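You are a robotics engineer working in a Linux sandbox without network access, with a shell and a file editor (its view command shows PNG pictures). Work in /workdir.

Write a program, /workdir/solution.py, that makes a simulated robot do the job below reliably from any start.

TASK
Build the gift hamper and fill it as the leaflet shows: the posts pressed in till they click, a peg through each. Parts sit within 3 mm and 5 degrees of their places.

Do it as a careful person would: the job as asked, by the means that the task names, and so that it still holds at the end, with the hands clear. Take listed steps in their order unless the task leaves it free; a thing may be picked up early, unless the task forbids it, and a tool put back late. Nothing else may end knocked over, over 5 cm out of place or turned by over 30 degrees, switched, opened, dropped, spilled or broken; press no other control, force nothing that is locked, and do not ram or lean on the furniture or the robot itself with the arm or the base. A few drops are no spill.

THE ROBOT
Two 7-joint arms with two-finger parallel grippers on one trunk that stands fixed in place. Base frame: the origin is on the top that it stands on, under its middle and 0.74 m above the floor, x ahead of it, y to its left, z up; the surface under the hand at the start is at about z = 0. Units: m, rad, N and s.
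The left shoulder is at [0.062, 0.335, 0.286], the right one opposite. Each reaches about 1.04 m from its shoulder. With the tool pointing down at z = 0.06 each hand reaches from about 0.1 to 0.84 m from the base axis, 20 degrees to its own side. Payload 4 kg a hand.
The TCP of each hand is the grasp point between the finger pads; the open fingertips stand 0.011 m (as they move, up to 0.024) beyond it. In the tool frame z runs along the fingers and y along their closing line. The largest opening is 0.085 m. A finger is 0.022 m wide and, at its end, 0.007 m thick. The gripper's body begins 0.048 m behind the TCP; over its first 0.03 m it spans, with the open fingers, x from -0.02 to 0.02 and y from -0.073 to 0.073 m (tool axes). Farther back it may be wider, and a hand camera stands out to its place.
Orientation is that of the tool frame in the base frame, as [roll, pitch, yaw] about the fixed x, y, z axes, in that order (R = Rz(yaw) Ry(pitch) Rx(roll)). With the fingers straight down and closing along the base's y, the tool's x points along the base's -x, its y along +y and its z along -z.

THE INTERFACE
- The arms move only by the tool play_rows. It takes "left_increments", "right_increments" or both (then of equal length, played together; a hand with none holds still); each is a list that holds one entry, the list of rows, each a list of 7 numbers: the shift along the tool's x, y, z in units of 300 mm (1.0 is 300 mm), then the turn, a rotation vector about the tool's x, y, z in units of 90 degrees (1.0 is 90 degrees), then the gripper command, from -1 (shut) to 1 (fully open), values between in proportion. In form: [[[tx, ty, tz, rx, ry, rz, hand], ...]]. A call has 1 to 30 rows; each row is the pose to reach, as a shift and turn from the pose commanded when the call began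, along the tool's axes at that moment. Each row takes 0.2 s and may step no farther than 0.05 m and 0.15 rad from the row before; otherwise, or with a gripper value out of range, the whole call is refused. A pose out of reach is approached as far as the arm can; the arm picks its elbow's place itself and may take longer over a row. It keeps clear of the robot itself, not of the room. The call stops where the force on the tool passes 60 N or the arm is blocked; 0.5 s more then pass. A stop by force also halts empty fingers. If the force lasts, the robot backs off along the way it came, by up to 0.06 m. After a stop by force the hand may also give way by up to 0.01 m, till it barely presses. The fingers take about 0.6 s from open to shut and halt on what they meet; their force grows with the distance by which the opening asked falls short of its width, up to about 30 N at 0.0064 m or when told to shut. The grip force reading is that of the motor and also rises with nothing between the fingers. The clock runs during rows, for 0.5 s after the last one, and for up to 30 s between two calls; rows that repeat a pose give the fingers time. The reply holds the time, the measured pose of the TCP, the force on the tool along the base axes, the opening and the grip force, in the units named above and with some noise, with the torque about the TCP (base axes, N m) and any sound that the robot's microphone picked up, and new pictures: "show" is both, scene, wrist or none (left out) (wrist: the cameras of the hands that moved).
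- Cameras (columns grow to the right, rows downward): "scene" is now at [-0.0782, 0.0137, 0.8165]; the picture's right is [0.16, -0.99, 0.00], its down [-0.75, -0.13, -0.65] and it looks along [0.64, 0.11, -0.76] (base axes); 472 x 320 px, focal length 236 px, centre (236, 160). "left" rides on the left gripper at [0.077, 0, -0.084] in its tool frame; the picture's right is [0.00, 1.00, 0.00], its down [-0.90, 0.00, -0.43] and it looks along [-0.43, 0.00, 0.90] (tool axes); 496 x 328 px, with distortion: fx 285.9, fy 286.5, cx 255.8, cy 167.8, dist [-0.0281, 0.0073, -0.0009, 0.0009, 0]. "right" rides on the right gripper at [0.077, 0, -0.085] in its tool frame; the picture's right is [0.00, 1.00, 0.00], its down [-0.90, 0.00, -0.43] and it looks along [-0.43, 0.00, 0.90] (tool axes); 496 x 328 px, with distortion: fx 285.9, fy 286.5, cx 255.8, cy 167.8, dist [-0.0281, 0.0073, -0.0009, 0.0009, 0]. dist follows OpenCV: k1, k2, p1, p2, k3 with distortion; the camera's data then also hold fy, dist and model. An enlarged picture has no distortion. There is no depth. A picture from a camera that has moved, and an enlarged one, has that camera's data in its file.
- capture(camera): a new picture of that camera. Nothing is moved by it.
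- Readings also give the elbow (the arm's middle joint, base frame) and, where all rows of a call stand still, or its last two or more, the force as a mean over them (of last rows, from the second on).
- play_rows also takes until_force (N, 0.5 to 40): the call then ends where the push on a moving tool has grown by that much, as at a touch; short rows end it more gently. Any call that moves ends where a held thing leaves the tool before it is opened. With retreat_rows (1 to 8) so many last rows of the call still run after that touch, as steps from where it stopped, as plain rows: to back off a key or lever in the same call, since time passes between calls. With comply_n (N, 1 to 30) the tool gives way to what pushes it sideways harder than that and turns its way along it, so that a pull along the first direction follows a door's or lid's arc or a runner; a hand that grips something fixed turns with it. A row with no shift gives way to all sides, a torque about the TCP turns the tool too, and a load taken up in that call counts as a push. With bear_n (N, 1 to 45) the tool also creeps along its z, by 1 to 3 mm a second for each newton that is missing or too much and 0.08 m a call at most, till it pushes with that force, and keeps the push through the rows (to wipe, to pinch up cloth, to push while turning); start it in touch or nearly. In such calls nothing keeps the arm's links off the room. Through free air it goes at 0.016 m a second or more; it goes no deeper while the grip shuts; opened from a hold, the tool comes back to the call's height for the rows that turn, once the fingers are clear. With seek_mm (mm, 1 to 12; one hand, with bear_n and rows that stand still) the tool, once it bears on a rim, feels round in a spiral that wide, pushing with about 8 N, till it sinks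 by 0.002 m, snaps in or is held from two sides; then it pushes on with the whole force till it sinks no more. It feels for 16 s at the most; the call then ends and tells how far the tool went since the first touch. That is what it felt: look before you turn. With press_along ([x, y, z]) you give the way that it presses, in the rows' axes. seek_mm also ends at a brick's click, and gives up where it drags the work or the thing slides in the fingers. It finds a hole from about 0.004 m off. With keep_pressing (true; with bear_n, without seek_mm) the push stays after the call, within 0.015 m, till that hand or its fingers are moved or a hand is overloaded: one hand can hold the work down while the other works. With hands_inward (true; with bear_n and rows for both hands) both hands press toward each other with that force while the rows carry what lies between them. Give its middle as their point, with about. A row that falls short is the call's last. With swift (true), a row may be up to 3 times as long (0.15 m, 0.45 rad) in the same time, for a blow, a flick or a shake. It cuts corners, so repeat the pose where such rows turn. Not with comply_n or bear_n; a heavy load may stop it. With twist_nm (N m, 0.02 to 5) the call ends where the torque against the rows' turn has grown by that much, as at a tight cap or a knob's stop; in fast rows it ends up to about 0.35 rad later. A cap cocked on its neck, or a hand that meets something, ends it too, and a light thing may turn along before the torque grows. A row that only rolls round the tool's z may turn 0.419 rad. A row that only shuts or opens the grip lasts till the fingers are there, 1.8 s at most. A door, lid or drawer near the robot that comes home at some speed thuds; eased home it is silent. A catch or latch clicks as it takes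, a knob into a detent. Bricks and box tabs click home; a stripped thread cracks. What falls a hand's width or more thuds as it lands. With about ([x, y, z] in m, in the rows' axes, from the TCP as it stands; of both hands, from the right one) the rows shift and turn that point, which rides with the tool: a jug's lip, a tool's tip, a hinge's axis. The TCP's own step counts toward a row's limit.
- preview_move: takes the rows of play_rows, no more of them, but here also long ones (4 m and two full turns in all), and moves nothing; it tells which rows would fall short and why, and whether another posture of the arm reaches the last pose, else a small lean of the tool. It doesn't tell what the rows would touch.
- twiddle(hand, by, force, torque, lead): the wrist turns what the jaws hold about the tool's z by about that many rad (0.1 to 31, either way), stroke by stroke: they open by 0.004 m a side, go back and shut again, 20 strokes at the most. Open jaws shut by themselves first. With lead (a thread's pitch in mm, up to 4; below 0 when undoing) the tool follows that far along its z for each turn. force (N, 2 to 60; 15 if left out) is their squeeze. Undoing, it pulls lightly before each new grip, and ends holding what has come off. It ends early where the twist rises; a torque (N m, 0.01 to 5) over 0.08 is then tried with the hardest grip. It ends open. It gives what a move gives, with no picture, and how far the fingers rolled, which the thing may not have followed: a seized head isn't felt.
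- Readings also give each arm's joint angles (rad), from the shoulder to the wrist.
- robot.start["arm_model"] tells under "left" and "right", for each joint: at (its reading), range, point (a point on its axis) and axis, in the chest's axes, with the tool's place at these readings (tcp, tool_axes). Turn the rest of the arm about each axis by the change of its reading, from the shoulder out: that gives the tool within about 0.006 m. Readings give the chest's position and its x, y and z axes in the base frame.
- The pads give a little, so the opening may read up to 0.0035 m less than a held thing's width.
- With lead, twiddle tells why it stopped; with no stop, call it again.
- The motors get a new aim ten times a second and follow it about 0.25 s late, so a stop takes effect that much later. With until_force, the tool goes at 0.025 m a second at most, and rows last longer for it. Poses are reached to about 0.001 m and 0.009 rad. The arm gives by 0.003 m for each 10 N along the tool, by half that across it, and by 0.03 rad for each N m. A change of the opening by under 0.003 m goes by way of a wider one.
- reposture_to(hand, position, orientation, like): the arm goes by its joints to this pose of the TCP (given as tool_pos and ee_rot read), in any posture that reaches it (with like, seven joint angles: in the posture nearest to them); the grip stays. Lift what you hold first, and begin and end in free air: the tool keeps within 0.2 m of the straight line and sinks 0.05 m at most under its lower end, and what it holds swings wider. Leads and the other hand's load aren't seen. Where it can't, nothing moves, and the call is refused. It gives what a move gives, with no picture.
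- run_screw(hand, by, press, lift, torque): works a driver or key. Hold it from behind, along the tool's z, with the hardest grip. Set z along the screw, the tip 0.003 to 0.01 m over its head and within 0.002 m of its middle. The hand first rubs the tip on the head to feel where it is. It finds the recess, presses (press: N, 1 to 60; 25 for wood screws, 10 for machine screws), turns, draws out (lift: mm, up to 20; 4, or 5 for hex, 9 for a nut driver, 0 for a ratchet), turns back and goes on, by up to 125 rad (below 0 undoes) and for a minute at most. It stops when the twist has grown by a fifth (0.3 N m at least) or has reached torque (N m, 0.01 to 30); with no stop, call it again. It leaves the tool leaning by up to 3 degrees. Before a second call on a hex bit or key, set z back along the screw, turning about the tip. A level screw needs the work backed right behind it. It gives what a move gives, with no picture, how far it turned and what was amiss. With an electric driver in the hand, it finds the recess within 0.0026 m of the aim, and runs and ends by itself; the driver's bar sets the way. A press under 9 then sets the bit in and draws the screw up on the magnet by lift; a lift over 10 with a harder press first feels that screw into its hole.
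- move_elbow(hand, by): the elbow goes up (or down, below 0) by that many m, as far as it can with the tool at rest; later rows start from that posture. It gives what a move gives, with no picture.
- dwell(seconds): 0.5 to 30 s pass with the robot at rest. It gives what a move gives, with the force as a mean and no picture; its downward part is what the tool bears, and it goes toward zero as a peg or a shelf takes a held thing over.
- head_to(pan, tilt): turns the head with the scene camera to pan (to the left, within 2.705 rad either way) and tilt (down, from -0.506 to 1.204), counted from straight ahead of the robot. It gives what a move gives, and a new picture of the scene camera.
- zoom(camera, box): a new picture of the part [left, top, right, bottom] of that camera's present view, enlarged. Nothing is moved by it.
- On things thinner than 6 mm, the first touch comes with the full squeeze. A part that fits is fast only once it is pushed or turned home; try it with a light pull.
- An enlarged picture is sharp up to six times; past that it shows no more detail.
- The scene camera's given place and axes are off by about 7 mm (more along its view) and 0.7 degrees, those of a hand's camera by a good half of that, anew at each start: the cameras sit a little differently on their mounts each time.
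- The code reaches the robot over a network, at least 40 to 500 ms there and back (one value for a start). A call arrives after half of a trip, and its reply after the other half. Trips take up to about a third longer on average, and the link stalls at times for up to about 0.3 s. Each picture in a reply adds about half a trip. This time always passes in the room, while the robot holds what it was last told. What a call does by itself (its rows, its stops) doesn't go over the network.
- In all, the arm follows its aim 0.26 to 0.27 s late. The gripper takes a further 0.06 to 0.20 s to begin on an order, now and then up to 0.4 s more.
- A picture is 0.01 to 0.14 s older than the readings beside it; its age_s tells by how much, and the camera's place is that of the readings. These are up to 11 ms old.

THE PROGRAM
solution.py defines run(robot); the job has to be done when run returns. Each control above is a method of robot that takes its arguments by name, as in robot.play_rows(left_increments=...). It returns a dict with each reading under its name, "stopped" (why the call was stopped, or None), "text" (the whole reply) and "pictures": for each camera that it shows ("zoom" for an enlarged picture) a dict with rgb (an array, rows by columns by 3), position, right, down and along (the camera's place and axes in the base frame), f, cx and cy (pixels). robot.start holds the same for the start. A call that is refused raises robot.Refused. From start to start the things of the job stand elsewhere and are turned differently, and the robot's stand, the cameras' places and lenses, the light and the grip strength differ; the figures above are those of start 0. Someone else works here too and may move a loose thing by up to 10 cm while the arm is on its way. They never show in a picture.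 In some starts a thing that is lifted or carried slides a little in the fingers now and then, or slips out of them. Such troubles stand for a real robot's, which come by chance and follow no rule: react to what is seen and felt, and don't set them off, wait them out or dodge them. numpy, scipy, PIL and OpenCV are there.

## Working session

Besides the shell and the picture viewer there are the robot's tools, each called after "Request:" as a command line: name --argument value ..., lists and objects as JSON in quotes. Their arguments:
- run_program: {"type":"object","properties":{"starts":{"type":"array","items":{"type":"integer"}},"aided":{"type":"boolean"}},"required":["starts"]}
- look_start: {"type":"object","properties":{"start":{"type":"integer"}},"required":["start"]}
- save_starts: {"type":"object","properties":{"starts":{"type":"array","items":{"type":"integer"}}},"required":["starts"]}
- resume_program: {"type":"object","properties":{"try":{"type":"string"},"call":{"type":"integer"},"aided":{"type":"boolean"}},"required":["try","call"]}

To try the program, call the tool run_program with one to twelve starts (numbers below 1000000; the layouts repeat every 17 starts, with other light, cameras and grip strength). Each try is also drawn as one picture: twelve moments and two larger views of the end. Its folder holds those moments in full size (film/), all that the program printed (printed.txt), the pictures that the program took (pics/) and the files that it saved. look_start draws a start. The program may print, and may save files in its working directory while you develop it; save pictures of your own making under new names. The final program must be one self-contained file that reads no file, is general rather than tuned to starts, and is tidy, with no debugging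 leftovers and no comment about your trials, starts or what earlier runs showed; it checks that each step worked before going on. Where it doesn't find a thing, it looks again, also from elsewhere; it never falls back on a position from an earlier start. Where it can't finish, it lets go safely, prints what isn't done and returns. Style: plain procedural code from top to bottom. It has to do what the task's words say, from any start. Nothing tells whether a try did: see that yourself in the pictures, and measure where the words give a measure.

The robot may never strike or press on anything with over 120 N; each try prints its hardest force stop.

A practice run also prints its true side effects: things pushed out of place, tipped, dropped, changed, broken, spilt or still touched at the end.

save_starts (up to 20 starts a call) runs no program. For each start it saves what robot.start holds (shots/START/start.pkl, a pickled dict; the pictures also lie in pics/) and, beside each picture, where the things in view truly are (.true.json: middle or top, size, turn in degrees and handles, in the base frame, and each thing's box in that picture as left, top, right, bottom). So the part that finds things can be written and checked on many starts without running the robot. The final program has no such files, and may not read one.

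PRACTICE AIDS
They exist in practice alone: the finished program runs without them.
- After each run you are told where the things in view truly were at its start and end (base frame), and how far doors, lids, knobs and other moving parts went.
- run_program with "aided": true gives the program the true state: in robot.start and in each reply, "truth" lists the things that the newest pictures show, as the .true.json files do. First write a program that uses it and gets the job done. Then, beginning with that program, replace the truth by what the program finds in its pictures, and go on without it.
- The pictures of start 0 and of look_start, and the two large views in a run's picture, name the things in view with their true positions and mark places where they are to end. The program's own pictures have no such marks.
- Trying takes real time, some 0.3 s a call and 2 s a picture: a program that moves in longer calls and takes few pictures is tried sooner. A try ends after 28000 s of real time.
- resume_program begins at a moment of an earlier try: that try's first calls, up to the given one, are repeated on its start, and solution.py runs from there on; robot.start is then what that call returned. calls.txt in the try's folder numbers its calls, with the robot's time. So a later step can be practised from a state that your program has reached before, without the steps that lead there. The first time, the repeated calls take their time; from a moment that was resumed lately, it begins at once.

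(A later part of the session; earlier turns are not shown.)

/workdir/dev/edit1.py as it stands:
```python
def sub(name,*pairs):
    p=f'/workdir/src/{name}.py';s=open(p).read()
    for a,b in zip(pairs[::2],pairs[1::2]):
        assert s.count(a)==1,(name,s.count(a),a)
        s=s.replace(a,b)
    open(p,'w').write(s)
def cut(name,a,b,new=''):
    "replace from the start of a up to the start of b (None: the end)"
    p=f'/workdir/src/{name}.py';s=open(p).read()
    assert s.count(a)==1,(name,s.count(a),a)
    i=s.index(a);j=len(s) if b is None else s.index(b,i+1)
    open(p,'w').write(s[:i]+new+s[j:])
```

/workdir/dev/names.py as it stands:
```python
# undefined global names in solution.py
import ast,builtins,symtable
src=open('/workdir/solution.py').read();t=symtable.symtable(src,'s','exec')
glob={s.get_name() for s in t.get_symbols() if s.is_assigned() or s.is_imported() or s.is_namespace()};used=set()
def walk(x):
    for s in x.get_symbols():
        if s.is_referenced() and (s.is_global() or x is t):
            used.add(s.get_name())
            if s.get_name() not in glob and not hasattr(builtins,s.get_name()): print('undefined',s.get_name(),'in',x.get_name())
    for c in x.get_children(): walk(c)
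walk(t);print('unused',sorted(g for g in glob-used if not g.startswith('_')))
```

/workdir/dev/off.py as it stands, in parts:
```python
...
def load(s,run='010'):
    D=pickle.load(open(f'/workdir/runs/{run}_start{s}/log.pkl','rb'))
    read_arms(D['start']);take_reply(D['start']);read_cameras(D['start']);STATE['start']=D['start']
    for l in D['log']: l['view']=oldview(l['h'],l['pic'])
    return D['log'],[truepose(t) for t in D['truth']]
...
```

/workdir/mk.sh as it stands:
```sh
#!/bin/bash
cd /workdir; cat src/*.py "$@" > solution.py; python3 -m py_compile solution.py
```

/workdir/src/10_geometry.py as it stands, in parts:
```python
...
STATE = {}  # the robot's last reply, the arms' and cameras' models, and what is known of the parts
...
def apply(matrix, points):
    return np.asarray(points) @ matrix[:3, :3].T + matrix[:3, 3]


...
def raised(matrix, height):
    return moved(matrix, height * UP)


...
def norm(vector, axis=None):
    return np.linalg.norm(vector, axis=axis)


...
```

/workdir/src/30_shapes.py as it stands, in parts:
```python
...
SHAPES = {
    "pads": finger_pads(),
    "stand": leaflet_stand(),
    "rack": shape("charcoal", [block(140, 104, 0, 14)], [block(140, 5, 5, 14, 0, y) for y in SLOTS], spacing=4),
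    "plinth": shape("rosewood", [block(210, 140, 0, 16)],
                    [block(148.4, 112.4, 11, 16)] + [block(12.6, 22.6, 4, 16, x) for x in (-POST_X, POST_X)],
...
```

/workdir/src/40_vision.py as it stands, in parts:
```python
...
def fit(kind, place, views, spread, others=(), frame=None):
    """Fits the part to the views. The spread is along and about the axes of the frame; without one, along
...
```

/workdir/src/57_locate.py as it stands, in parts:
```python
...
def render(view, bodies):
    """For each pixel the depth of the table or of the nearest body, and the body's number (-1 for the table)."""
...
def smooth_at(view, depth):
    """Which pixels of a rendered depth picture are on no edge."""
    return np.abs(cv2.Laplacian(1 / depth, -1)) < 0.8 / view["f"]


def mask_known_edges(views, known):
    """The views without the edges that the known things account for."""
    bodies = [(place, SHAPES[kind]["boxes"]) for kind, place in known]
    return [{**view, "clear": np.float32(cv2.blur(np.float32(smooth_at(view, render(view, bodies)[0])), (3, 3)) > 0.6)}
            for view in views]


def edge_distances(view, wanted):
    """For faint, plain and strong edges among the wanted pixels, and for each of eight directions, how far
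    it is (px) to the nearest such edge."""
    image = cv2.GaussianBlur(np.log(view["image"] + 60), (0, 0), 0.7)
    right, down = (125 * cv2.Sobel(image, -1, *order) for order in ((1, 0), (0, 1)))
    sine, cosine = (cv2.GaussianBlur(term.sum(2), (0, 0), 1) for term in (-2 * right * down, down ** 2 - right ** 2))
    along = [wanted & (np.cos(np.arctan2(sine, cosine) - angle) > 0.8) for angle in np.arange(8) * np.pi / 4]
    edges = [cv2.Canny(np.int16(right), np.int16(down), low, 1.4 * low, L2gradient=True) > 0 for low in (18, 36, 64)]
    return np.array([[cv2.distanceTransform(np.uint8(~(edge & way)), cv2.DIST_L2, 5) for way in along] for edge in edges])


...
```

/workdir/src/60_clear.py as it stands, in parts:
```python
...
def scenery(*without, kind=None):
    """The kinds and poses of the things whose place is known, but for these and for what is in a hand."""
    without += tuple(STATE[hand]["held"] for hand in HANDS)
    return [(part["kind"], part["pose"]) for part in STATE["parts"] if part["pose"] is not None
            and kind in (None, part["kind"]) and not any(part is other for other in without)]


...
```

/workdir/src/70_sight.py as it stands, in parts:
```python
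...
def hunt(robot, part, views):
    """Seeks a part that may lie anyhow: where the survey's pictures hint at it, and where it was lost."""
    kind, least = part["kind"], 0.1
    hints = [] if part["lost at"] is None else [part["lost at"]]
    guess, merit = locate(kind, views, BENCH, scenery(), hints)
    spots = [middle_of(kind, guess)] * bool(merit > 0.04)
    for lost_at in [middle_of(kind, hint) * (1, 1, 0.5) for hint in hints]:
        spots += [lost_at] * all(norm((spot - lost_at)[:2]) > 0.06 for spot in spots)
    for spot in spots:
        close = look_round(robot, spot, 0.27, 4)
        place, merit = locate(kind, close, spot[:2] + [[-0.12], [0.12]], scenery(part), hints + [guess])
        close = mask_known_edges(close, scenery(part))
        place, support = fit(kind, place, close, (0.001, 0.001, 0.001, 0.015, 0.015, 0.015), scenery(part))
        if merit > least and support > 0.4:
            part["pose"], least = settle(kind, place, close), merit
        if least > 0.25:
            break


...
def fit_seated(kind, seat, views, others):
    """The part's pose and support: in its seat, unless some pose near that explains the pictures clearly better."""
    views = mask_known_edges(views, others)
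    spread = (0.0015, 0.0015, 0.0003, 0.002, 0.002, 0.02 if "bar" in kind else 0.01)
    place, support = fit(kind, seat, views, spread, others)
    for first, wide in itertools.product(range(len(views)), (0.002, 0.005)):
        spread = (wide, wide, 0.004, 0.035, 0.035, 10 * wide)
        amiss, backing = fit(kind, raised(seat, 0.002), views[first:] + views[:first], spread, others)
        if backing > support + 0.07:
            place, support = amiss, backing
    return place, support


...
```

View /workdir/pics/a.png

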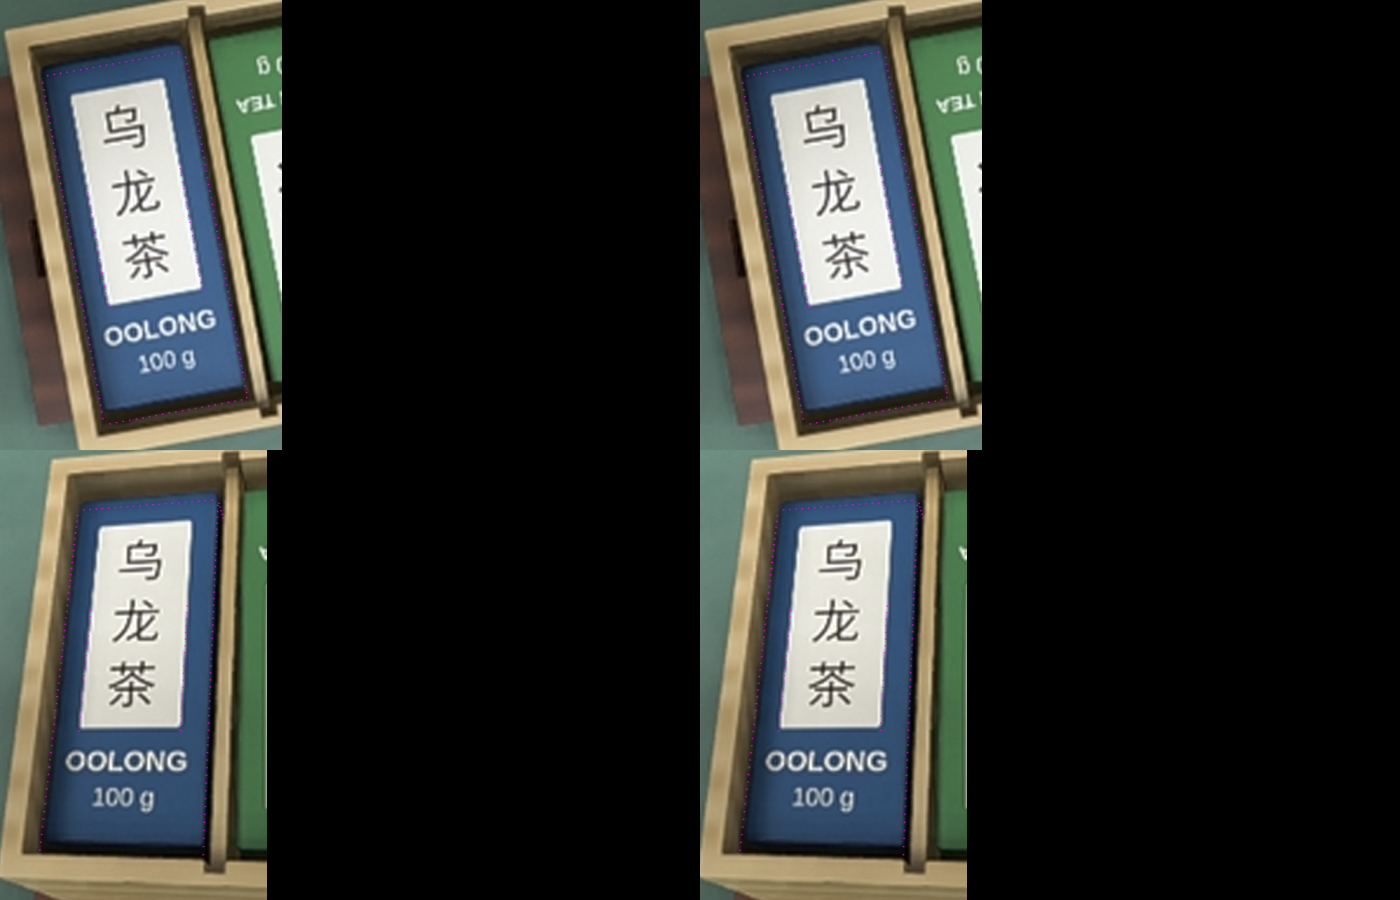

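```bash
cd /workdir; export OMP_NUM_THREADS=1 OPENBLAS_NUM_THREADS=1; cat > dev/t17.py <<'E'
# the seated check on logged views, with several ways of masking
exec(open('/workdir/dev/off.py').read())
def mask2(views,known,kind,seat):
    out=[]
    for view in views:
        bodies=[(p,SHAPES[k]['boxes']) for k,p in known];d0=render(view,bodies)[0];d1=render(view,[(seat,SHAPES[kind]['boxes'])])[0]
        hid=cv2.dilate(np.uint8(d1<d0-0.003),np.ones((1,1)))>0
        out.append({**view,'clear':np.float32(cv2.blur(np.float32(smooth_at(view,d0)|hid),(3,3))>0.6)})
    return out
for run in sys.argv[1:]:
  D=pickle.load(open(f'/workdir/runs/{run}/log.pkl','rb'));STATE.update(D['state'])
  for n,f in enumerate(D['fits']):
    if tuple(f['spread'][:5])==(0.0015, 0.0015, 0.0003, 0.002, 0.002) and 'jar' not in f['kind']:
        V=[{**D['views'][k],'blockers':b,'clear':None,'image':D['views'][k]['image'].astype(np.float32)} for k,b in zip(f['views'],f['blockers'])]
        kind,seat,others=f['kind'],f['start'],f['others'];b=SHAPES[kind]['corners'];line_=f"{run[-6:]} {n:3} {kind:14}"
        def miss(q): o=apply(q,b)-apply(seat,b);return max(norm(o.mean(0)[:2]),o[:,2].max())*1000
        for M in V,mask2(V,others,kind,seat):
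            p,s0=fit(kind,seat,M,f['spread'],others)
            far=max([(s,miss(q)) for first in range(len(V)) for w in (0.002,0.005) for q,s in [fit(kind,raised(seat,.002),M[first:]+M[:first],(w,w,.004,.035,.035,10*w),others)] if miss(q)>2.5]+[(0,0)])
            line_+=f" | tight {s0:.2f} {miss(p):.1f} rival {far[0]:.2f} {far[1]:4.1f}"
        print(line_)
E
python3 dev/t17.py 018_start4 018_start12
```

```text
start4  17 deep tray      | tight 0.97 0.8 rival 0.00  0.0 | tight 0.97 0.8 rival 0.00  0.0
start4  50 long divider   | tight 0.76 0.2 rival 0.85  4.9 | tight 0.72 0.2 rival 0.84  3.4
start4  70 short divider  | tight 0.81 0.2 rival 0.66 10.5 | tight 0.79 0.2 rival 0.79  6.6
start4 194 shallow tray   | tight 0.97 0.9 rival 0.00  0.0 | tight 0.97 0.9 rival 0.00  0.0
start4 214 plain divider  | tight 0.94 0.7 rival 0.92  6.8 | tight 0.95 0.3 rival 0.68  9.0
start4 242 plain divider  | tight 0.96 0.6 rival 0.84  3.6 | tight 0.95 0.3 rival 0.84  3.0
start4 262 red bar        | tight 0.83 0.7 rival 0.63  3.4 | tight 0.83 0.7 rival 0.00  0.0
start4 282 green bar      | tight 0.91 0.5 rival 0.00  0.0 | tight 0.95 0.7 rival 0.00  0.0
start4 302 blue bar       | tight 0.83 0.7 rival 0.49  9.0 | tight 0.84 0.8 rival 0.00  0.0
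start4 322 lid            | tight 0.89 0.9 rival 0.00  0.0 | tight 0.84 1.0 rival 0.00  0.0
start4 342 post           | tight 0.87 2.2 rival 0.85  3.0 | tight 0.86 2.2 rival 0.81  3.1
start4 377 post           | tight 0.82 1.7 rival 0.00  0.0 | tight 0.81 1.7 rival 0.00  0.0
start4 398 rail           | tight 0.89 1.3 rival 0.00  0.0 | tight 0.88 1.3 rival 0.00  0.0
start4 429 peg            | tight 0.95 1.6 rival 0.00  0.0 | tight 0.92 1.6 rival 0.00  0.0
start4 449 peg            | tight 0.88 2.4 rival 0.89  2.5 | tight 0.86 2.4 rival 0.86  2.5
tart12  41 deep tray      | tight 0.96 1.2 rival 0.00  0.0 | tight 0.96 1.2 rival 0.00  0.0
tart12  61 long divider   | tight 0.87 0.4 rival 0.00  0.0 | tight 0.85 0.4 rival 0.00  0.0
tart12  81 short divider  | tight 0.85 0.2 rival 0.00  0.0 | tight 0.80 0.2 rival 0.83  2.6
tart12 181 shallow tray   | tight 0.94 0.6 rival 0.00  0.0 | tight 0.93 0.6 rival 0.00  0.0
tart12 201 plain divider  | tight 0.94 0.3 rival 0.72 13.0 | tight 0.93 0.3 rival 0.00  0.0
tart12 221 plain divider  | tight 0.93 0.2 rival 0.94  3.7 | tight 0.92 0.2 rival 0.60  3.2
tart12 241 red bar        | tight 0.69 1.3 rival 0.61  5.8 | tight 0.66 1.4 rival 0.65  5.7
tart12 269 red bar        | tight 0.65 1.6 rival 0.48  5.9 | tight 0.67 1.9 rival 0.00  0.0
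tart12 289 green bar      | tight 0.82 1.1 rival 0.00  0.0 | tight 0.83 1.2 rival 0.00  0.0
tart12 309 blue bar       | tight 0.87 0.8 rival 0.62 10.5 | tight 0.88 0.8 rival 0.00  0.0
tart12 337 lid            | tight 0.54 1.1 rival 0.92  8.8 | tight 0.53 1.1 rival 0.89  8.8
```

```bash
cd /workdir; export OMP_NUM_THREADS=1 OPENBLAS_NUM_THREADS=1; cat > /tmp/e.py <<'E'
exec(open('/workdir/dev/edit1.py').read())
cut('57_locate','def mask_known_edges','def edge_distances')
sub('70_sight','        close = mask_known_edges(close, scenery(part))\n','','    views = mask_known_edges(views, others)\n','',
'''    spread = (0.0015, 0.0015, 0.0003, 0.002, 0.002, 0.02 if "bar" in kind else 0.01)
    place, support = fit(kind, seat, views, spread, others)
''','''    place, support = fit(kind, seat, views, (0.0015, 0.0015, 0.0003, 0.002, 0.002, 0.015), others)
''','if backing > support + 0.07:','if backing > support + 0.1:')
E
python3 /tmp/e.py; ./mk.sh dev/tail.py; python3 dev/names.py; timeout 500 python3 dev/plan.py 3 | tail -5 | cut -c1-400; cat dev/t1.py | head -30
```

```text
undefined dev_run in run
unused []
3 de:l0.0 lo:l0.0 sh:l0.0 pa:l1.0 da:l1.0 da:l1.0 pa:l1.0 sh:l0.0 pl:l1.3 pl:l2.3 re:l0.5 gr:l0.1 bl:l0.6 li:r0.0 po:l0.6 po:l0.9 ra:r1.6 pe:r0.5 pe:l0.5[pick:r1.8 down(0.57,-0.18)]<5s>
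exec(open('dev/off.py').read())
import collections
acc=collections.defaultdict(list)
for s in (0,1,2,4,7,8,9,11,13,14):
    L,T=load(s);P=calib(L,T,True)
    for l in L[4:]:
        for n,(k,p) in enumerate(P):
            sm=edge_samples(k,p,l['view'],P[:n]+P[n+1:])
            if len(sm['at'])<100: continue
            o,st=nearest_edges(l['view'],sm,3)
            for i,oo,ss,J in zip(sm['index'],o,st,sm['part']):
                if ss>0.5: acc[k,SHAPES[k]['edge'][i]].append((oo,*J[:3]))
pickle.dump(dict(acc),open('acc.pkl','wb'))
for (k,e),v in sorted(acc.items()):
    if k not in ('plinth','deep tray','shallow tray') or len(v)<40: continue
    v=np.array(v);sh=SHAPES[k];m=sh['edge']==e;c=sh['points'][m].mean(0)*1000
    if c[0]<-1 or c[1]<-1: continue
    d=np.linalg.solve(v[:,1:].T@v[:,1:]+np.eye(3)*1e5,v[:,1:].T@v[:,0])
    print(k,c.round(1),np.abs(sh['tangents'][m][0]).argmax(),len(v),(d*1000).round(2),np.std(v[:,0]-v[:,1:]@d).round(2))
```

Request:
run_program --starts '[100,101,102,103,104,105,106,107,108,109]'

```text
start 100: the program ran to its end; ended at 1715 s after 944 calls; force stops 0; side effects: none; picture: runs/019_start100/film.png
truly, at the start (base frame, m): hamper plinth middle [0.572, 0.131, 0.008], turned 87.0 degrees; deep hamper tray middle [0.505, 0.343, 0.03], turned 91.0 degrees; shallow hamper tray middle [0.501, -0.086, 0.021], turned 104.0 degrees; long notched divider middle [0.685, 0.108, 0.02], turned 93.0 degrees; short notched divider middle [0.711, 0.11, 0.02], turned 93.0 degrees; plain divider middle [0.763, 0.112, 0.018], turned 93.0 degrees; plain divider middle [0.737, 0.111, 0.018], turned 93.0 degrees; small dark honey jar middle [0.662, 0.434, 0.021], turned 80.0 degrees; small dark honey jar middle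 [0.63, 0.295, 0.021], turned -89.0 degrees; small pale honey jar middle [0.728, 0.245, 0.021], turned 119.0 degrees; small pale honey jar middle [0.741, 0.347, 0.021], turned 5.0 degrees; red tea bar middle [0.741, 0.549, 0.012], turned 31.0 degrees; green tea bar middle [0.449, 0.531, 0.012], turned -135.0 degrees; blue tea bar middle [0.583, 0.546, 0.012], turned -159.0 degrees; hamper lid middle [0.546, -0.301, 0.014], turned 100.0 degrees; bamboo peg middle [0.714, -0.276, 0.005], turned -122.0 degrees
truly, at the end (base frame, m): hamper plinth middle [0.572, 0.13, 0.008], turned 87.0 degrees; deep hamper tray middle [0.571, 0.131, 0.041], turned 87.0 degrees; shallow hamper tray middle [0.571, 0.13, 0.086], turned -93.0 degrees; long notched divider middle [0.571, 0.13, 0.035], turned 87.0 degrees; short notched divider middle [0.571, 0.13, 0.035], turned -3.0 degrees; plain divider middle [0.572, 0.155, 0.087], turned 177.0 degrees; plain divider middle [0.57, 0.104, 0.087], turned 177.0 degrees; small dark honey jar middle [0.598, 0.092, 0.041], turned -36.0 degrees; small dark honey jar middle [0.544, 0.168, 0.041], turned -111.0 degrees; small pale honey jar middle [0.542, 0.095, 0.041], turned -131.0 degrees; small pale honey jar middle [0.601, 0.167, 0.041], turned 2.0 degrees; red tea bar middle [0.57, 0.078, 0.086], turned 88.0 degrees; green tea bar middle [0.572, 0.129, 0.086], turned 88.0 degrees; blue tea bar middle [0.574, 0.18, 0.086], turned -92.0 degrees; hamper lid middle [0.571, 0.129, 0.114], turned -93.0 degrees; bamboo peg middle [0.568, 0.041, 0.175], turned -94.0 degrees
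Setback with the pale jar: the pale jar is not where it was.
Setback with the blue bar: the blue bar slipped out of the fingers.
Setback with the peg: the peg slipped out of the fingers.
The hamper is built and filled.

start 101: the program ran to its end; ended at 1768 s after 1017 calls; force stops 0; side effects: none; picture: runs/019_start101/film.png
truly, at the start (base frame, m): hamper plinth middle [0.533, 0.162, 0.008], turned 77.0 degrees; deep hamper tray middle [0.442, 0.416, 0.03], turned -115.0 degrees; shallow hamper tray middle [0.514, -0.115, 0.021], turned -87.0 degrees; long notched divider middle [0.703, 0.145, 0.02], turned 82.0 degrees; short notched divider middle [0.729, 0.141, 0.02], turned 82.0 degrees; plain divider middle [0.78, 0.134, 0.018], turned 82.0 degrees; plain divider middle [0.754, 0.138, 0.018], turned 82.0 degrees; small dark honey jar middle [0.6, 0.363, 0.021], turned -78.0 degrees; small dark honey jar middle [0.768, 0.299, 0.021], turned 176.0 degrees; small pale honey jar middle [0.77, 0.391, 0.021], turned 39.0 degrees; small pale honey jar middle [0.683, 0.321, 0.021], turned -21.0 degrees; red tea bar middle [0.742, 0.552, 0.012], turned 126.0 degrees; green tea bar middle [0.408, 0.597, 0.012], turned 60.0 degrees; blue tea bar middle [0.617, 0.579, 0.012], turned -18.0 degrees; hamper lid middle [0.556, -0.327, 0.014], turned -16.0 degrees; bamboo peg middle [0.755, -0.327, 0.005], turned 105.0 degrees
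truly, at the end (base frame, m): hamper plinth middle [0.534, 0.16, 0.008], turned 77.0 degrees; deep hamper tray middle [0.534, 0.16, 0.041], turned -103.0 degrees; shallow hamper tray middle [0.534, 0.16, 0.086], turned -103.0 degrees; long notched divider middle [0.534, 0.16, 0.035], turned 77.0 degrees; short notched divider middle [0.534, 0.16, 0.035], turned -13.0 degrees; plain divider middle [0.539, 0.184, 0.087], turned 167.0 degrees; plain divider middle [0.528, 0.135, 0.087], turned 167.0 degrees; small dark honey jar middle [0.514, 0.202, 0.041], turned -46.0 degrees; small dark honey jar middle [0.555, 0.117, 0.041], turned -174.0 degrees; small pale honey jar middle [0.569, 0.189, 0.041], turned 49.0 degrees; small pale honey jar middle [0.497, 0.129, 0.041], turned 34.0 degrees; red tea bar middle [0.523, 0.109, 0.086], turned 77.0 degrees; green tea bar middle [0.534, 0.159, 0.086], turned -103.0 degrees; blue tea bar middle [0.545, 0.209, 0.086], turned -103.0 degrees; hamper lid middle [0.534, 0.16, 0.114], turned 77.0 degrees; bamboo peg middle [0.514, 0.076, 0.175], turned -103.0 degrees
Setback with the dark jar: the dark jar is not where it was.
Setback with the post: the post slipped out of the fingers.
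The hamper is built and filled.

start 102: the program ran to its end; ended at 1885 s after 972 calls; force stops 0; side effects: none; picture: runs/019_start102/film.png
truly, at the start (base frame, m): hamper plinth middle [0.512, 0.126, 0.008], turned 101.0 degrees; deep hamper tray middle [0.491, 0.374, 0.03], turned 106.0 degrees; shallow hamper tray middle [0.484, -0.095, 0.021], turned 86.0 degrees; long notched divider middle [0.654, 0.087, 0.02], turned 95.0 degrees; short notched divider middle [0.68, 0.09, 0.02], turned 95.0 degrees; plain divider middle [0.732, 0.094, 0.018], turned 95.0 degrees; plain divider middle [0.706, 0.092, 0.018], turned 95.0 degrees; small dark honey jar middle [0.663, 0.356, 0.021], turned 152.0 degrees; small dark honey jar middle [0.78, 0.431, 0.021], turned 68.0 degrees; small pale honey jar middle [0.674, 0.224, 0.021], turned -88.0 degrees; small pale honey jar middle [0.76, 0.31, 0.021], turned -124.0 degrees; red tea bar middle [0.706, 0.559, 0.012], turned -177.0 degrees; green tea bar middle [0.431, 0.561, 0.012], turned -17.0 degrees; blue tea bar middle [0.642, 0.46, 0.012], turned 3.0 degrees; hamper lid middle [0.549, -0.312, 0.014], turned -167.0 degrees; bamboo peg middle [0.699, -0.253, 0.005], turned -108.0 degrees
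truly, at the end (base frame, m): hamper plinth middle [0.51, 0.126, 0.008], turned 100.0 degrees; deep hamper tray middle [0.509, 0.126, 0.041], turned 100.0 degrees; shallow hamper tray middle [0.509, 0.126, 0.086], turned -80.0 degrees; long notched divider middle [0.509, 0.126, 0.035], turned -80.0 degrees; short notched divider middle [0.509, 0.127, 0.035], turned -170.0 degrees; plain divider middle [0.514, 0.102, 0.087], turned 10.0 degrees; small dark honey jar middle [0.474, 0.159, 0.041], turned -85.0 degrees; small dark honey jar middle [0.545, 0.094, 0.041], turned 56.0 degrees; small pale honey jar middle [0.489, 0.084, 0.041], turned -78.0 degrees; small pale honey jar middle [0.531, 0.168, 0.041], turned 134.0 degrees; red tea bar middle [0.518, 0.076, 0.086], turned 100.0 degrees; green tea bar middle [0.51, 0.127, 0.086], turned -79.0 degrees; blue tea bar middle [0.501, 0.176, 0.086], turned -80.0 degrees; hamper lid middle [0.509, 0.126, 0.114], turned -80.0 degrees; bamboo peg middle [0.525, 0.04, 0.175], turned -80.0 degrees; bamboo peg middle [0.494, 0.213, 0.175], turned 100.0 degrees
Setback with the long divider: the divider did not meet the rim.
The hamper is built and filled.

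start 103: the program did not end by itself; ended at 1249 s after 662 calls; force stops 0; side effects: none; picture: runs/019_start103/film.png
truly, at the start (base frame, m): hamper plinth middle [0.516, 0.107, 0.008], turned 91.0 degrees; deep hamper tray middle [0.461, 0.346, 0.03], turned -21.0 degrees; shallow hamper tray middle [0.509, -0.113, 0.021], turned 85.0 degrees; long notched divider middle [0.656, 0.122, 0.02], turned 86.0 degrees; short notched divider middle [0.682, 0.12, 0.02], turned 86.0 degrees; plain divider middle [0.734, 0.116, 0.018], turned 86.0 degrees; plain divider middle [0.708, 0.118, 0.018], turned 86.0 degrees; small dark honey jar middle [0.751, 0.279, 0.021], turned 145.0 degrees; small dark honey jar middle [0.435, 0.589, 0.021], turned -38.0 degrees; small pale honey jar middle [0.623, 0.436, 0.021], turned -36.0 degrees; small pale honey jar middle [0.722, 0.382, 0.021], turned 61.0 degrees; red tea bar middle [0.733, 0.537, 0.012], turned 50.0 degrees; green tea bar middle [0.455, 0.473, 0.012], turned 92.0 degrees; blue tea bar middle [0.587, 0.622, 0.012], turned -50.0 degrees; hamper lid middle [0.513, -0.309, 0.014], turned -109.0 degrees; bamboo peg middle [0.729, -0.249, 0.005], turned 38.0 degrees
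truly, at the end (base frame, m): hamper plinth middle [0.516, 0.107, 0.008], turned 91.0 degrees; deep hamper tray middle [0.516, 0.108, 0.041], turned 91.0 degrees; shallow hamper tray middle [0.516, 0.108, 0.086], turned -89.0 degrees; long notched divider middle [0.515, 0.108, 0.035], turned -89.0 degrees; short notched divider middle [0.515, 0.108, 0.035], turned 1.0 degrees; plain divider middle [0.515, 0.133, 0.087], turned 1.0 degrees; plain divider middle [0.517, 0.083, 0.087], turned 1.0 degrees; small dark honey jar middle [0.545, 0.072, 0.041], turned 34.0 degrees; small dark honey jar middle [0.486, 0.145, 0.041], turned -105.0 degrees; small pale honey jar middle [0.487, 0.069, 0.041], turned -124.0 degrees; small pale honey jar middle [0.543, 0.146, 0.041], turned 107.0 degrees; red tea bar middle [0.518, 0.057, 0.086], turned 91.0 degrees; green tea bar middle [0.516, 0.107, 0.086], turned 91.0 degrees; blue tea bar middle [0.515, 0.158, 0.086], turned -89.0 degrees; hamper lid middle [0.519, 0.108, 0.117], turned -89.0 degrees; hamper handle rail middle [0.781, -0.088, 0.007], turned 86.0 degrees
Setback with the deep tray: the deep tray is not where it was.
Setback with the plain divider: the divider did not meet the rim.
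Setback with the lid: the hamper is not where it was.

start 104: the program ran to its end; ended at 1888 s after 862 calls; force stops 0; side effects: none; picture: runs/019_start104/film.png
truly, at the start (base frame, m): hamper plinth middle [0.566, 0.114, 0.008], turned 88.0 degrees; deep hamper tray middle [0.439, 0.335, 0.03], turned -84.0 degrees; shallow hamper tray middle [0.494, -0.098, 0.021], turned 85.0 degrees; long notched divider middle [0.686, 0.151, 0.02], turned 93.0 degrees; short notched divider middle [0.712, 0.152, 0.02], turned 93.0 degrees; plain divider middle [0.764, 0.155, 0.018], turned 93.0 degrees; plain divider middle [0.738, 0.153, 0.018], turned 93.0 degrees; small dark honey jar middle [0.69, 0.292, 0.021], turned -66.0 degrees; small dark honey jar middle [0.447, 0.072, 0.021], turned -175.0 degrees; small pale honey jar middle [0.778, 0.292, 0.021], turned 24.0 degrees; small pale honey jar middle [0.589, 0.389, 0.021], turned -179.0 degrees; red tea bar middle [0.754, 0.473, 0.012], turned -153.0 degrees; green tea bar middle [0.502, 0.505, 0.012], turned 85.0 degrees; blue tea bar middle [0.62, 0.491, 0.012], turned 162.0 degrees; hamper lid middle [0.588, -0.304, 0.014], turned -73.0 degrees; bamboo peg middle [0.759, -0.262, 0.005], turned 138.0 degrees
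truly, at the end (base frame, m): hamper plinth middle [0.566, 0.112, 0.008], turned 88.0 degrees; deep hamper tray middle [0.566, 0.111, 0.041], turned -92.0 degrees; shallow hamper tray middle [0.565, 0.112, 0.086], turned -92.0 degrees; long notched divider middle [0.565, 0.111, 0.035], turned 88.0 degrees; short notched divider middle [0.565, 0.111, 0.035], turned 178.0 degrees; plain divider middle [0.565, 0.137, 0.087], turned 178.0 degrees; plain divider middle [0.564, 0.087, 0.087], turned 178.0 degrees; small dark honey jar middle [0.538, 0.149, 0.041], turned -24.0 degrees; small dark honey jar middle [0.591, 0.073, 0.041], turned -132.0 degrees; small pale honey jar middle [0.594, 0.148, 0.041], turned -1.0 degrees; small pale honey jar middle [0.534, 0.075, 0.041], turned 67.0 degrees; red tea bar middle [0.562, 0.062, 0.086], turned -92.0 degrees; green tea bar middle [0.564, 0.111, 0.086], turned 88.0 degrees; blue tea bar middle [0.567, 0.163, 0.086], turned 88.0 degrees; hamper lid middle [0.565, 0.112, 0.114], turned -92.0 degrees; bamboo peg middle [0.569, 0.2, 0.175], turned -91.0 degrees
Setback with the dark jar: the dark jar is not where it was.
The hamper is built and filled.

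start 105: the program ran to its end; ended at 1778 s after 1043 calls; force stops 0; side effects: none; picture: runs/019_start105/film.png
truly, at the start (base frame, m): hamper plinth middle [0.537, 0.115, 0.008], turned 91.0 degrees; deep hamper tray middle [0.468, 0.321, 0.03], turned 15.0 degrees; shallow hamper tray middle [0.499, -0.097, 0.021], turned 80.0 degrees; long notched divider middle [0.703, 0.174, 0.02], turned 101.0 degrees; short notched divider middle [0.728, 0.179, 0.02], turned 101.0 degrees; plain divider middle [0.779, 0.188, 0.018], turned 101.0 degrees; plain divider middle [0.754, 0.183, 0.018], turned 101.0 degrees; small dark honey jar middle [0.407, 0.482, 0.021], turned -35.0 degrees; small dark honey jar middle [0.547, 0.489, 0.021], turned -150.0 degrees; small pale honey jar middle [0.611, 0.273, 0.021], turned 146.0 degrees; small pale honey jar middle [0.463, 0.569, 0.021], turned -143.0 degrees; red tea bar middle [0.725, 0.36, 0.012], turned 158.0 degrees; green tea bar middle [0.642, 0.467, 0.012], turned 7.0 degrees; blue tea bar middle [0.723, 0.513, 0.012], turned -160.0 degrees; hamper lid middle [0.493, -0.319, 0.014], turned 108.0 degrees; bamboo peg middle [0.669, -0.362, 0.005], turned 102.0 degrees
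truly, at the end (base frame, m): hamper plinth middle [0.537, 0.113, 0.008], turned 91.0 degrees; deep hamper tray middle [0.536, 0.113, 0.041], turned -89.0 degrees; shallow hamper tray middle [0.537, 0.112, 0.086], turned 92.0 degrees; long notched divider middle [0.536, 0.113, 0.035], turned 91.0 degrees; short notched divider middle [0.536, 0.113, 0.035], turned -179.0 degrees; plain divider middle [0.536, 0.137, 0.087], turned -178.0 degrees; plain divider middle [0.538, 0.087, 0.087], turned -178.0 degrees; small dark honey jar middle [0.566, 0.076, 0.041], turned -33.0 degrees; small dark honey jar middle [0.506, 0.15, 0.041], turned -148.0 degrees; small pale honey jar middle [0.564, 0.151, 0.041], turned -122.0 degrees; small pale honey jar middle [0.508, 0.074, 0.041], turned -119.0 degrees; red tea bar middle [0.539, 0.062, 0.086], turned 91.0 degrees; green tea bar middle [0.538, 0.11, 0.086], turned -89.0 degrees; blue tea bar middle [0.537, 0.163, 0.086], turned -89.0 degrees; hamper lid middle [0.538, 0.112, 0.114], turned 92.0 degrees; bamboo peg middle [0.669, -0.362, 0.005], turned 102.0 degrees
Setback with the post: no free way was found.
Setback with the post: no free way was found.
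Setback with the post: no free way was found.
Setback with the post: no free way was found.
Setback with the post: no free way was found.
Setback with the post: no free way was found.
Not done: post, post, rail, peg, peg.

start 106: the program ran to its end; ended at 1610 s after 859 calls; force stops 0; side effects: none; picture: runs/019_start106/film.png
truly, at the start (base frame, m): hamper plinth middle [0.525, 0.127, 0.008], turned -177.0 degrees; deep hamper tray middle [0.448, 0.321, 0.03], turned 172.0 degrees; shallow hamper tray middle [0.512, -0.074, 0.021], turned 72.0 degrees; long notched divider middle [0.702, 0.114, 0.02], turned 88.0 degrees; short notched divider middle [0.728, 0.113, 0.02], turned 88.0 degrees; plain divider middle [0.78, 0.111, 0.018], turned 88.0 degrees; plain divider middle [0.754, 0.112, 0.018], turned 88.0 degrees; small dark honey jar middle [0.76, 0.262, 0.021], turned -26.0 degrees; small dark honey jar middle [0.454, 0.448, 0.021], turned 76.0 degrees; small pale honey jar middle [0.597, 0.261, 0.021], turned -144.0 degrees; small pale honey jar middle [0.483, 0.517, 0.021], turned 177.0 degrees; red tea bar middle [0.72, 0.421, 0.012], turned -114.0 degrees; green tea bar middle [0.766, 0.523, 0.012], turned 62.0 degrees; blue tea bar middle [0.62, 0.587, 0.012], turned -93.0 degrees; hamper lid middle [0.56, -0.323, 0.014], turned -92.0 degrees; hamper handle rail middle [0.769, -0.095, 0.007], turned 77.0 degrees
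truly, at the end (base frame, m): hamper plinth middle [0.526, 0.127, 0.008], turned -177.0 degrees; deep hamper tray middle [0.527, 0.126, 0.041], turned -177.0 degrees; shallow hamper tray middle [0.526, 0.126, 0.086], turned 3.0 degrees; long notched divider middle [0.526, 0.126, 0.035], turned 3.0 degrees; short notched divider middle [0.527, 0.126, 0.035], turned 93.0 degrees; plain divider middle [0.5, 0.125, 0.087], turned 92.0 degrees; plain divider middle [0.551, 0.128, 0.087], turned 93.0 degrees; small dark honey jar middle [0.562, 0.156, 0.041], turned -69.0 degrees; small dark honey jar middle [0.49, 0.096, 0.041], turned 103.0 degrees; small pale honey jar middle [0.565, 0.1, 0.041], turned 84.0 degrees; small pale honey jar middle [0.487, 0.153, 0.041], turned 89.0 degrees; red tea bar middle [0.577, 0.128, 0.086], turned -178.0 degrees; green tea bar middle [0.526, 0.126, 0.086], turned 3.0 degrees; blue tea bar middle [0.476, 0.123, 0.086], turned -177.0 degrees; hamper lid middle [0.526, 0.126, 0.114], turned 3.0 degrees; bamboo peg middle [0.438, 0.122, 0.175], turned -177.0 degrees
Setback with the plain divider: the divider did not meet the rim.
Setback with the post: the post slipped out of the fingers.
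The hamper is built and filled.

start 107: the program ran to its end; ended at 1504 s after 805 calls; force stops 0; side effects: none; picture: runs/019_start107/film.png
truly, at the start (base frame, m): hamper plinth middle [0.516, 0.124, 0.008], turned 79.0 degrees; deep hamper tray middle [0.518, 0.34, 0.03], turned 90.0 degrees; shallow hamper tray middle [0.516, -0.094, 0.021], turned 96.0 degrees; long notched divider middle [0.715, 0.178, 0.02], turned 85.0 degrees; short notched divider middle [0.741, 0.176, 0.02], turned 85.0 degrees; plain divider middle [0.793, 0.171, 0.018], turned 85.0 degrees; plain divider middle [0.767, 0.174, 0.018], turned 85.0 degrees; small dark honey jar middle [0.766, 0.462, 0.021], turned 170.0 degrees; small dark honey jar middle [0.635, 0.295, 0.021], turned 57.0 degrees; small pale honey jar middle [0.797, 0.345, 0.021], turned -142.0 degrees; small pale honey jar middle [0.659, 0.373, 0.021], turned 100.0 degrees; red tea bar middle [0.7, 0.511, 0.012], turned 178.0 degrees; green tea bar middle [0.44, 0.501, 0.012], turned -179.0 degrees; blue tea bar middle [0.574, 0.53, 0.012], turned -23.0 degrees; hamper lid middle [0.529, -0.29, 0.014], turned -89.0 degrees; bamboo peg middle [0.717, -0.35, 0.005], turned -58.0 degrees
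truly, at the end (base frame, m): hamper plinth middle [0.516, 0.124, 0.008], turned 79.0 degrees; deep hamper tray middle [0.516, 0.125, 0.041], turned 79.0 degrees; shallow hamper tray middle [0.516, 0.125, 0.086], turned 79.0 degrees; long notched divider middle [0.516, 0.125, 0.035], turned -101.0 degrees; short notched divider middle [0.516, 0.125, 0.035], turned -11.0 degrees; plain divider middle [0.511, 0.1, 0.087], turned 169.0 degrees; small dark honey jar middle [0.538, 0.082, 0.041], turned 159.0 degrees; small dark honey jar middle [0.496, 0.167, 0.041], turned 23.0 degrees; small pale honey jar middle [0.551, 0.156, 0.041], turned -153.0 degrees; small pale honey jar middle [0.482, 0.093, 0.041], turned 180.0 degrees; red tea bar middle [0.509, 0.075, 0.086], turned -101.0 degrees; green tea bar middle [0.518, 0.125, 0.086], turned 80.0 degrees; blue tea bar middle [0.527, 0.175, 0.086], turned -101.0 degrees; hamper lid middle [0.515, 0.125, 0.114], turned -101.0 degrees; bamboo peg middle [0.717, -0.35, 0.005], turned -58.0 degrees; hamper handle rail middle [0.775, -0.059, 0.007], turned 85.0 degrees
Setback with the shallow tray: the shallow tray is not where it was.
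Setback with the post: no free way was found.
Setback with the post: no free way was found.
Setback with the post: no free way was found.
Setback with the post: no free way was found.
Setback with the post: no free way was found.
Setback with the post: no free way was found.
Not done: post, post, rail, peg, peg.

start 108: the program ran to its end; ended at 2458 s after 1312 calls; force stops 0; side effects: none; picture: runs/019_start108/film.png
truly, at the start (base frame, m): hamper plinth middle [0.567, 0.131, 0.008], turned 92.0 degrees; deep hamper tray middle [0.489, 0.344, 0.03], turned 89.0 degrees; shallow hamper tray middle [0.513, -0.081, 0.021], turned 97.0 degrees; long notched divider middle [0.692, 0.164, 0.02], turned 80.0 degrees; short notched divider middle [0.717, 0.16, 0.02], turned 80.0 degrees; plain divider middle [0.768, 0.15, 0.018], turned 80.0 degrees; plain divider middle [0.743, 0.155, 0.018], turned 80.0 degrees; small dark honey jar middle [0.435, 0.166, 0.021], turned 76.0 degrees; small dark honey jar middle [0.788, 0.481, 0.021], turned -59.0 degrees; small pale honey jar middle [0.67, 0.319, 0.021], turned 14.0 degrees; small pale honey jar middle [0.746, 0.372, 0.021], turned -106.0 degrees; red tea bar middle [0.688, 0.556, 0.012], turned 174.0 degrees; green tea bar middle [0.491, 0.546, 0.012], turned -157.0 degrees; blue tea bar middle [0.657, 0.428, 0.012], turned 168.0 degrees; hamper lid middle [0.497, -0.291, 0.014], turned 98.0 degrees; bamboo peg middle [0.629, -0.248, 0.005], turned 51.0 degrees
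truly, at the end (base frame, m): hamper plinth middle [0.571, 0.129, 0.008], turned 93.0 degrees; deep hamper tray middle [0.57, 0.129, 0.041], turned -87.0 degrees; shallow hamper tray middle [0.57, 0.129, 0.086], turned -87.0 degrees; long notched divider middle [0.57, 0.129, 0.035], turned -87.0 degrees; short notched divider middle [0.57, 0.129, 0.035], turned -177.0 degrees; plain divider middle [0.569, 0.153, 0.087], turned -177.0 degrees; plain divider middle [0.572, 0.104, 0.087], turned 3.0 degrees; small dark honey jar middle [0.6, 0.093, 0.041], turned -79.0 degrees; small pale honey jar middle [0.544, 0.09, 0.041], turned -46.0 degrees; small pale honey jar middle [0.596, 0.168, 0.041], turned -125.0 degrees; red tea bar middle [0.573, 0.079, 0.086], turned 94.0 degrees; green tea bar middle [0.571, 0.129, 0.086], turned -87.0 degrees; blue tea bar middle [0.567, 0.179, 0.086], turned -87.0 degrees; hamper lid middle [0.571, 0.128, 0.114], turned 93.0 degrees; bamboo peg middle [0.576, 0.04, 0.175], turned 93.0 degrees; bamboo peg middle [0.566, 0.217, 0.175], turned 93.0 degrees
Setback with the long divider: the long divider slipped out of the fingers.
Setback with the pale jar: the pale jar slipped out of the fingers.
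Setback with the red bar: the red bar slipped out of the fingers.
Setback with the lid: the lid does not sit in its place.
Setback with the post: the post does not lie in the fingers as it should.
Setback with the post: the post is not where it was.
Setback with the post: the post did not go in.
Setback with the post: the post did not go in.
Setback with the post: the post does not lie in the fingers as it should.
The hamper is built and filled.

start 109: the program ran to its end; ended at 1601 s after 1045 calls; force stops 0; side effects: none; picture: runs/019_start109/film.png
truly, at the start (base frame, m): hamper plinth middle [0.513, 0.132, 0.008], turned 93.0 degrees; deep hamper tray middle [0.499, 0.353, 0.03], turned 178.0 degrees; shallow hamper tray middle [0.46, -0.118, 0.021], turned 90.0 degrees; long notched divider middle [0.64, 0.159, 0.02], turned 85.0 degrees; short notched divider middle [0.666, 0.157, 0.02], turned 85.0 degrees; plain divider middle [0.718, 0.152, 0.018], turned 85.0 degrees; plain divider middle [0.692, 0.154, 0.018], turned 85.0 degrees; small dark honey jar middle [0.649, 0.409, 0.021], turned -5.0 degrees; small dark honey jar middle [0.798, 0.272, 0.021], turned 130.0 degrees; small pale honey jar middle [0.646, 0.287, 0.021], turned -41.0 degrees; small pale honey jar middle [0.749, 0.392, 0.021], turned 170.0 degrees; red tea bar middle [0.729, 0.522, 0.012], turned 76.0 degrees; green tea bar middle [0.52, 0.492, 0.012], turned -153.0 degrees; blue tea bar middle [0.619, 0.512, 0.012], turned -178.0 degrees; hamper lid middle [0.528, -0.309, 0.014], turned 104.0 degrees; hamper handle rail middle [0.781, -0.136, 0.007], turned 98.0 degrees
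truly, at the end (base frame, m): hamper plinth middle [0.513, 0.132, 0.008], turned 93.0 degrees; deep hamper tray middle [0.513, 0.133, 0.041], turned 93.0 degrees; shallow hamper tray middle [0.513, 0.133, 0.086], turned -87.0 degrees; long notched divider middle [0.513, 0.133, 0.035], turned 93.0 degrees; short notched divider middle [0.514, 0.133, 0.035], turned 3.0 degrees; plain divider middle [0.515, 0.107, 0.087], turned 3.0 degrees; plain divider middle [0.511, 0.158, 0.087], turned 3.0 degrees; small dark honey jar middle [0.485, 0.169, 0.041], turned -115.0 degrees; small dark honey jar middle [0.544, 0.096, 0.041], turned 133.0 degrees; small pale honey jar middle [0.487, 0.095, 0.041], turned -84.0 degrees; small pale honey jar middle [0.54, 0.172, 0.041], turned 83.0 degrees; red tea bar middle [0.518, 0.083, 0.086], turned 93.0 degrees; green tea bar middle [0.515, 0.131, 0.086], turned 93.0 degrees; blue tea bar middle [0.512, 0.183, 0.086], turned -87.0 degrees; hamper lid middle [0.513, 0.132, 0.114], turned 93.0 degrees; bamboo peg middle [0.701, -0.35, 0.005], turned -51.0 degrees
Setback with the plain divider: the divider did not meet the rim.
Setback with the post: no free way was found.
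Setback with the post: no free way was found.
Setback with the post: no free way was found.
Setback with the post: no free way was found.
Setback with the post: no free way was found.
Setback with the post: the post is not where it was.
Setback with the post: no free way was found.
Not done: post, rail, peg, peg.
```

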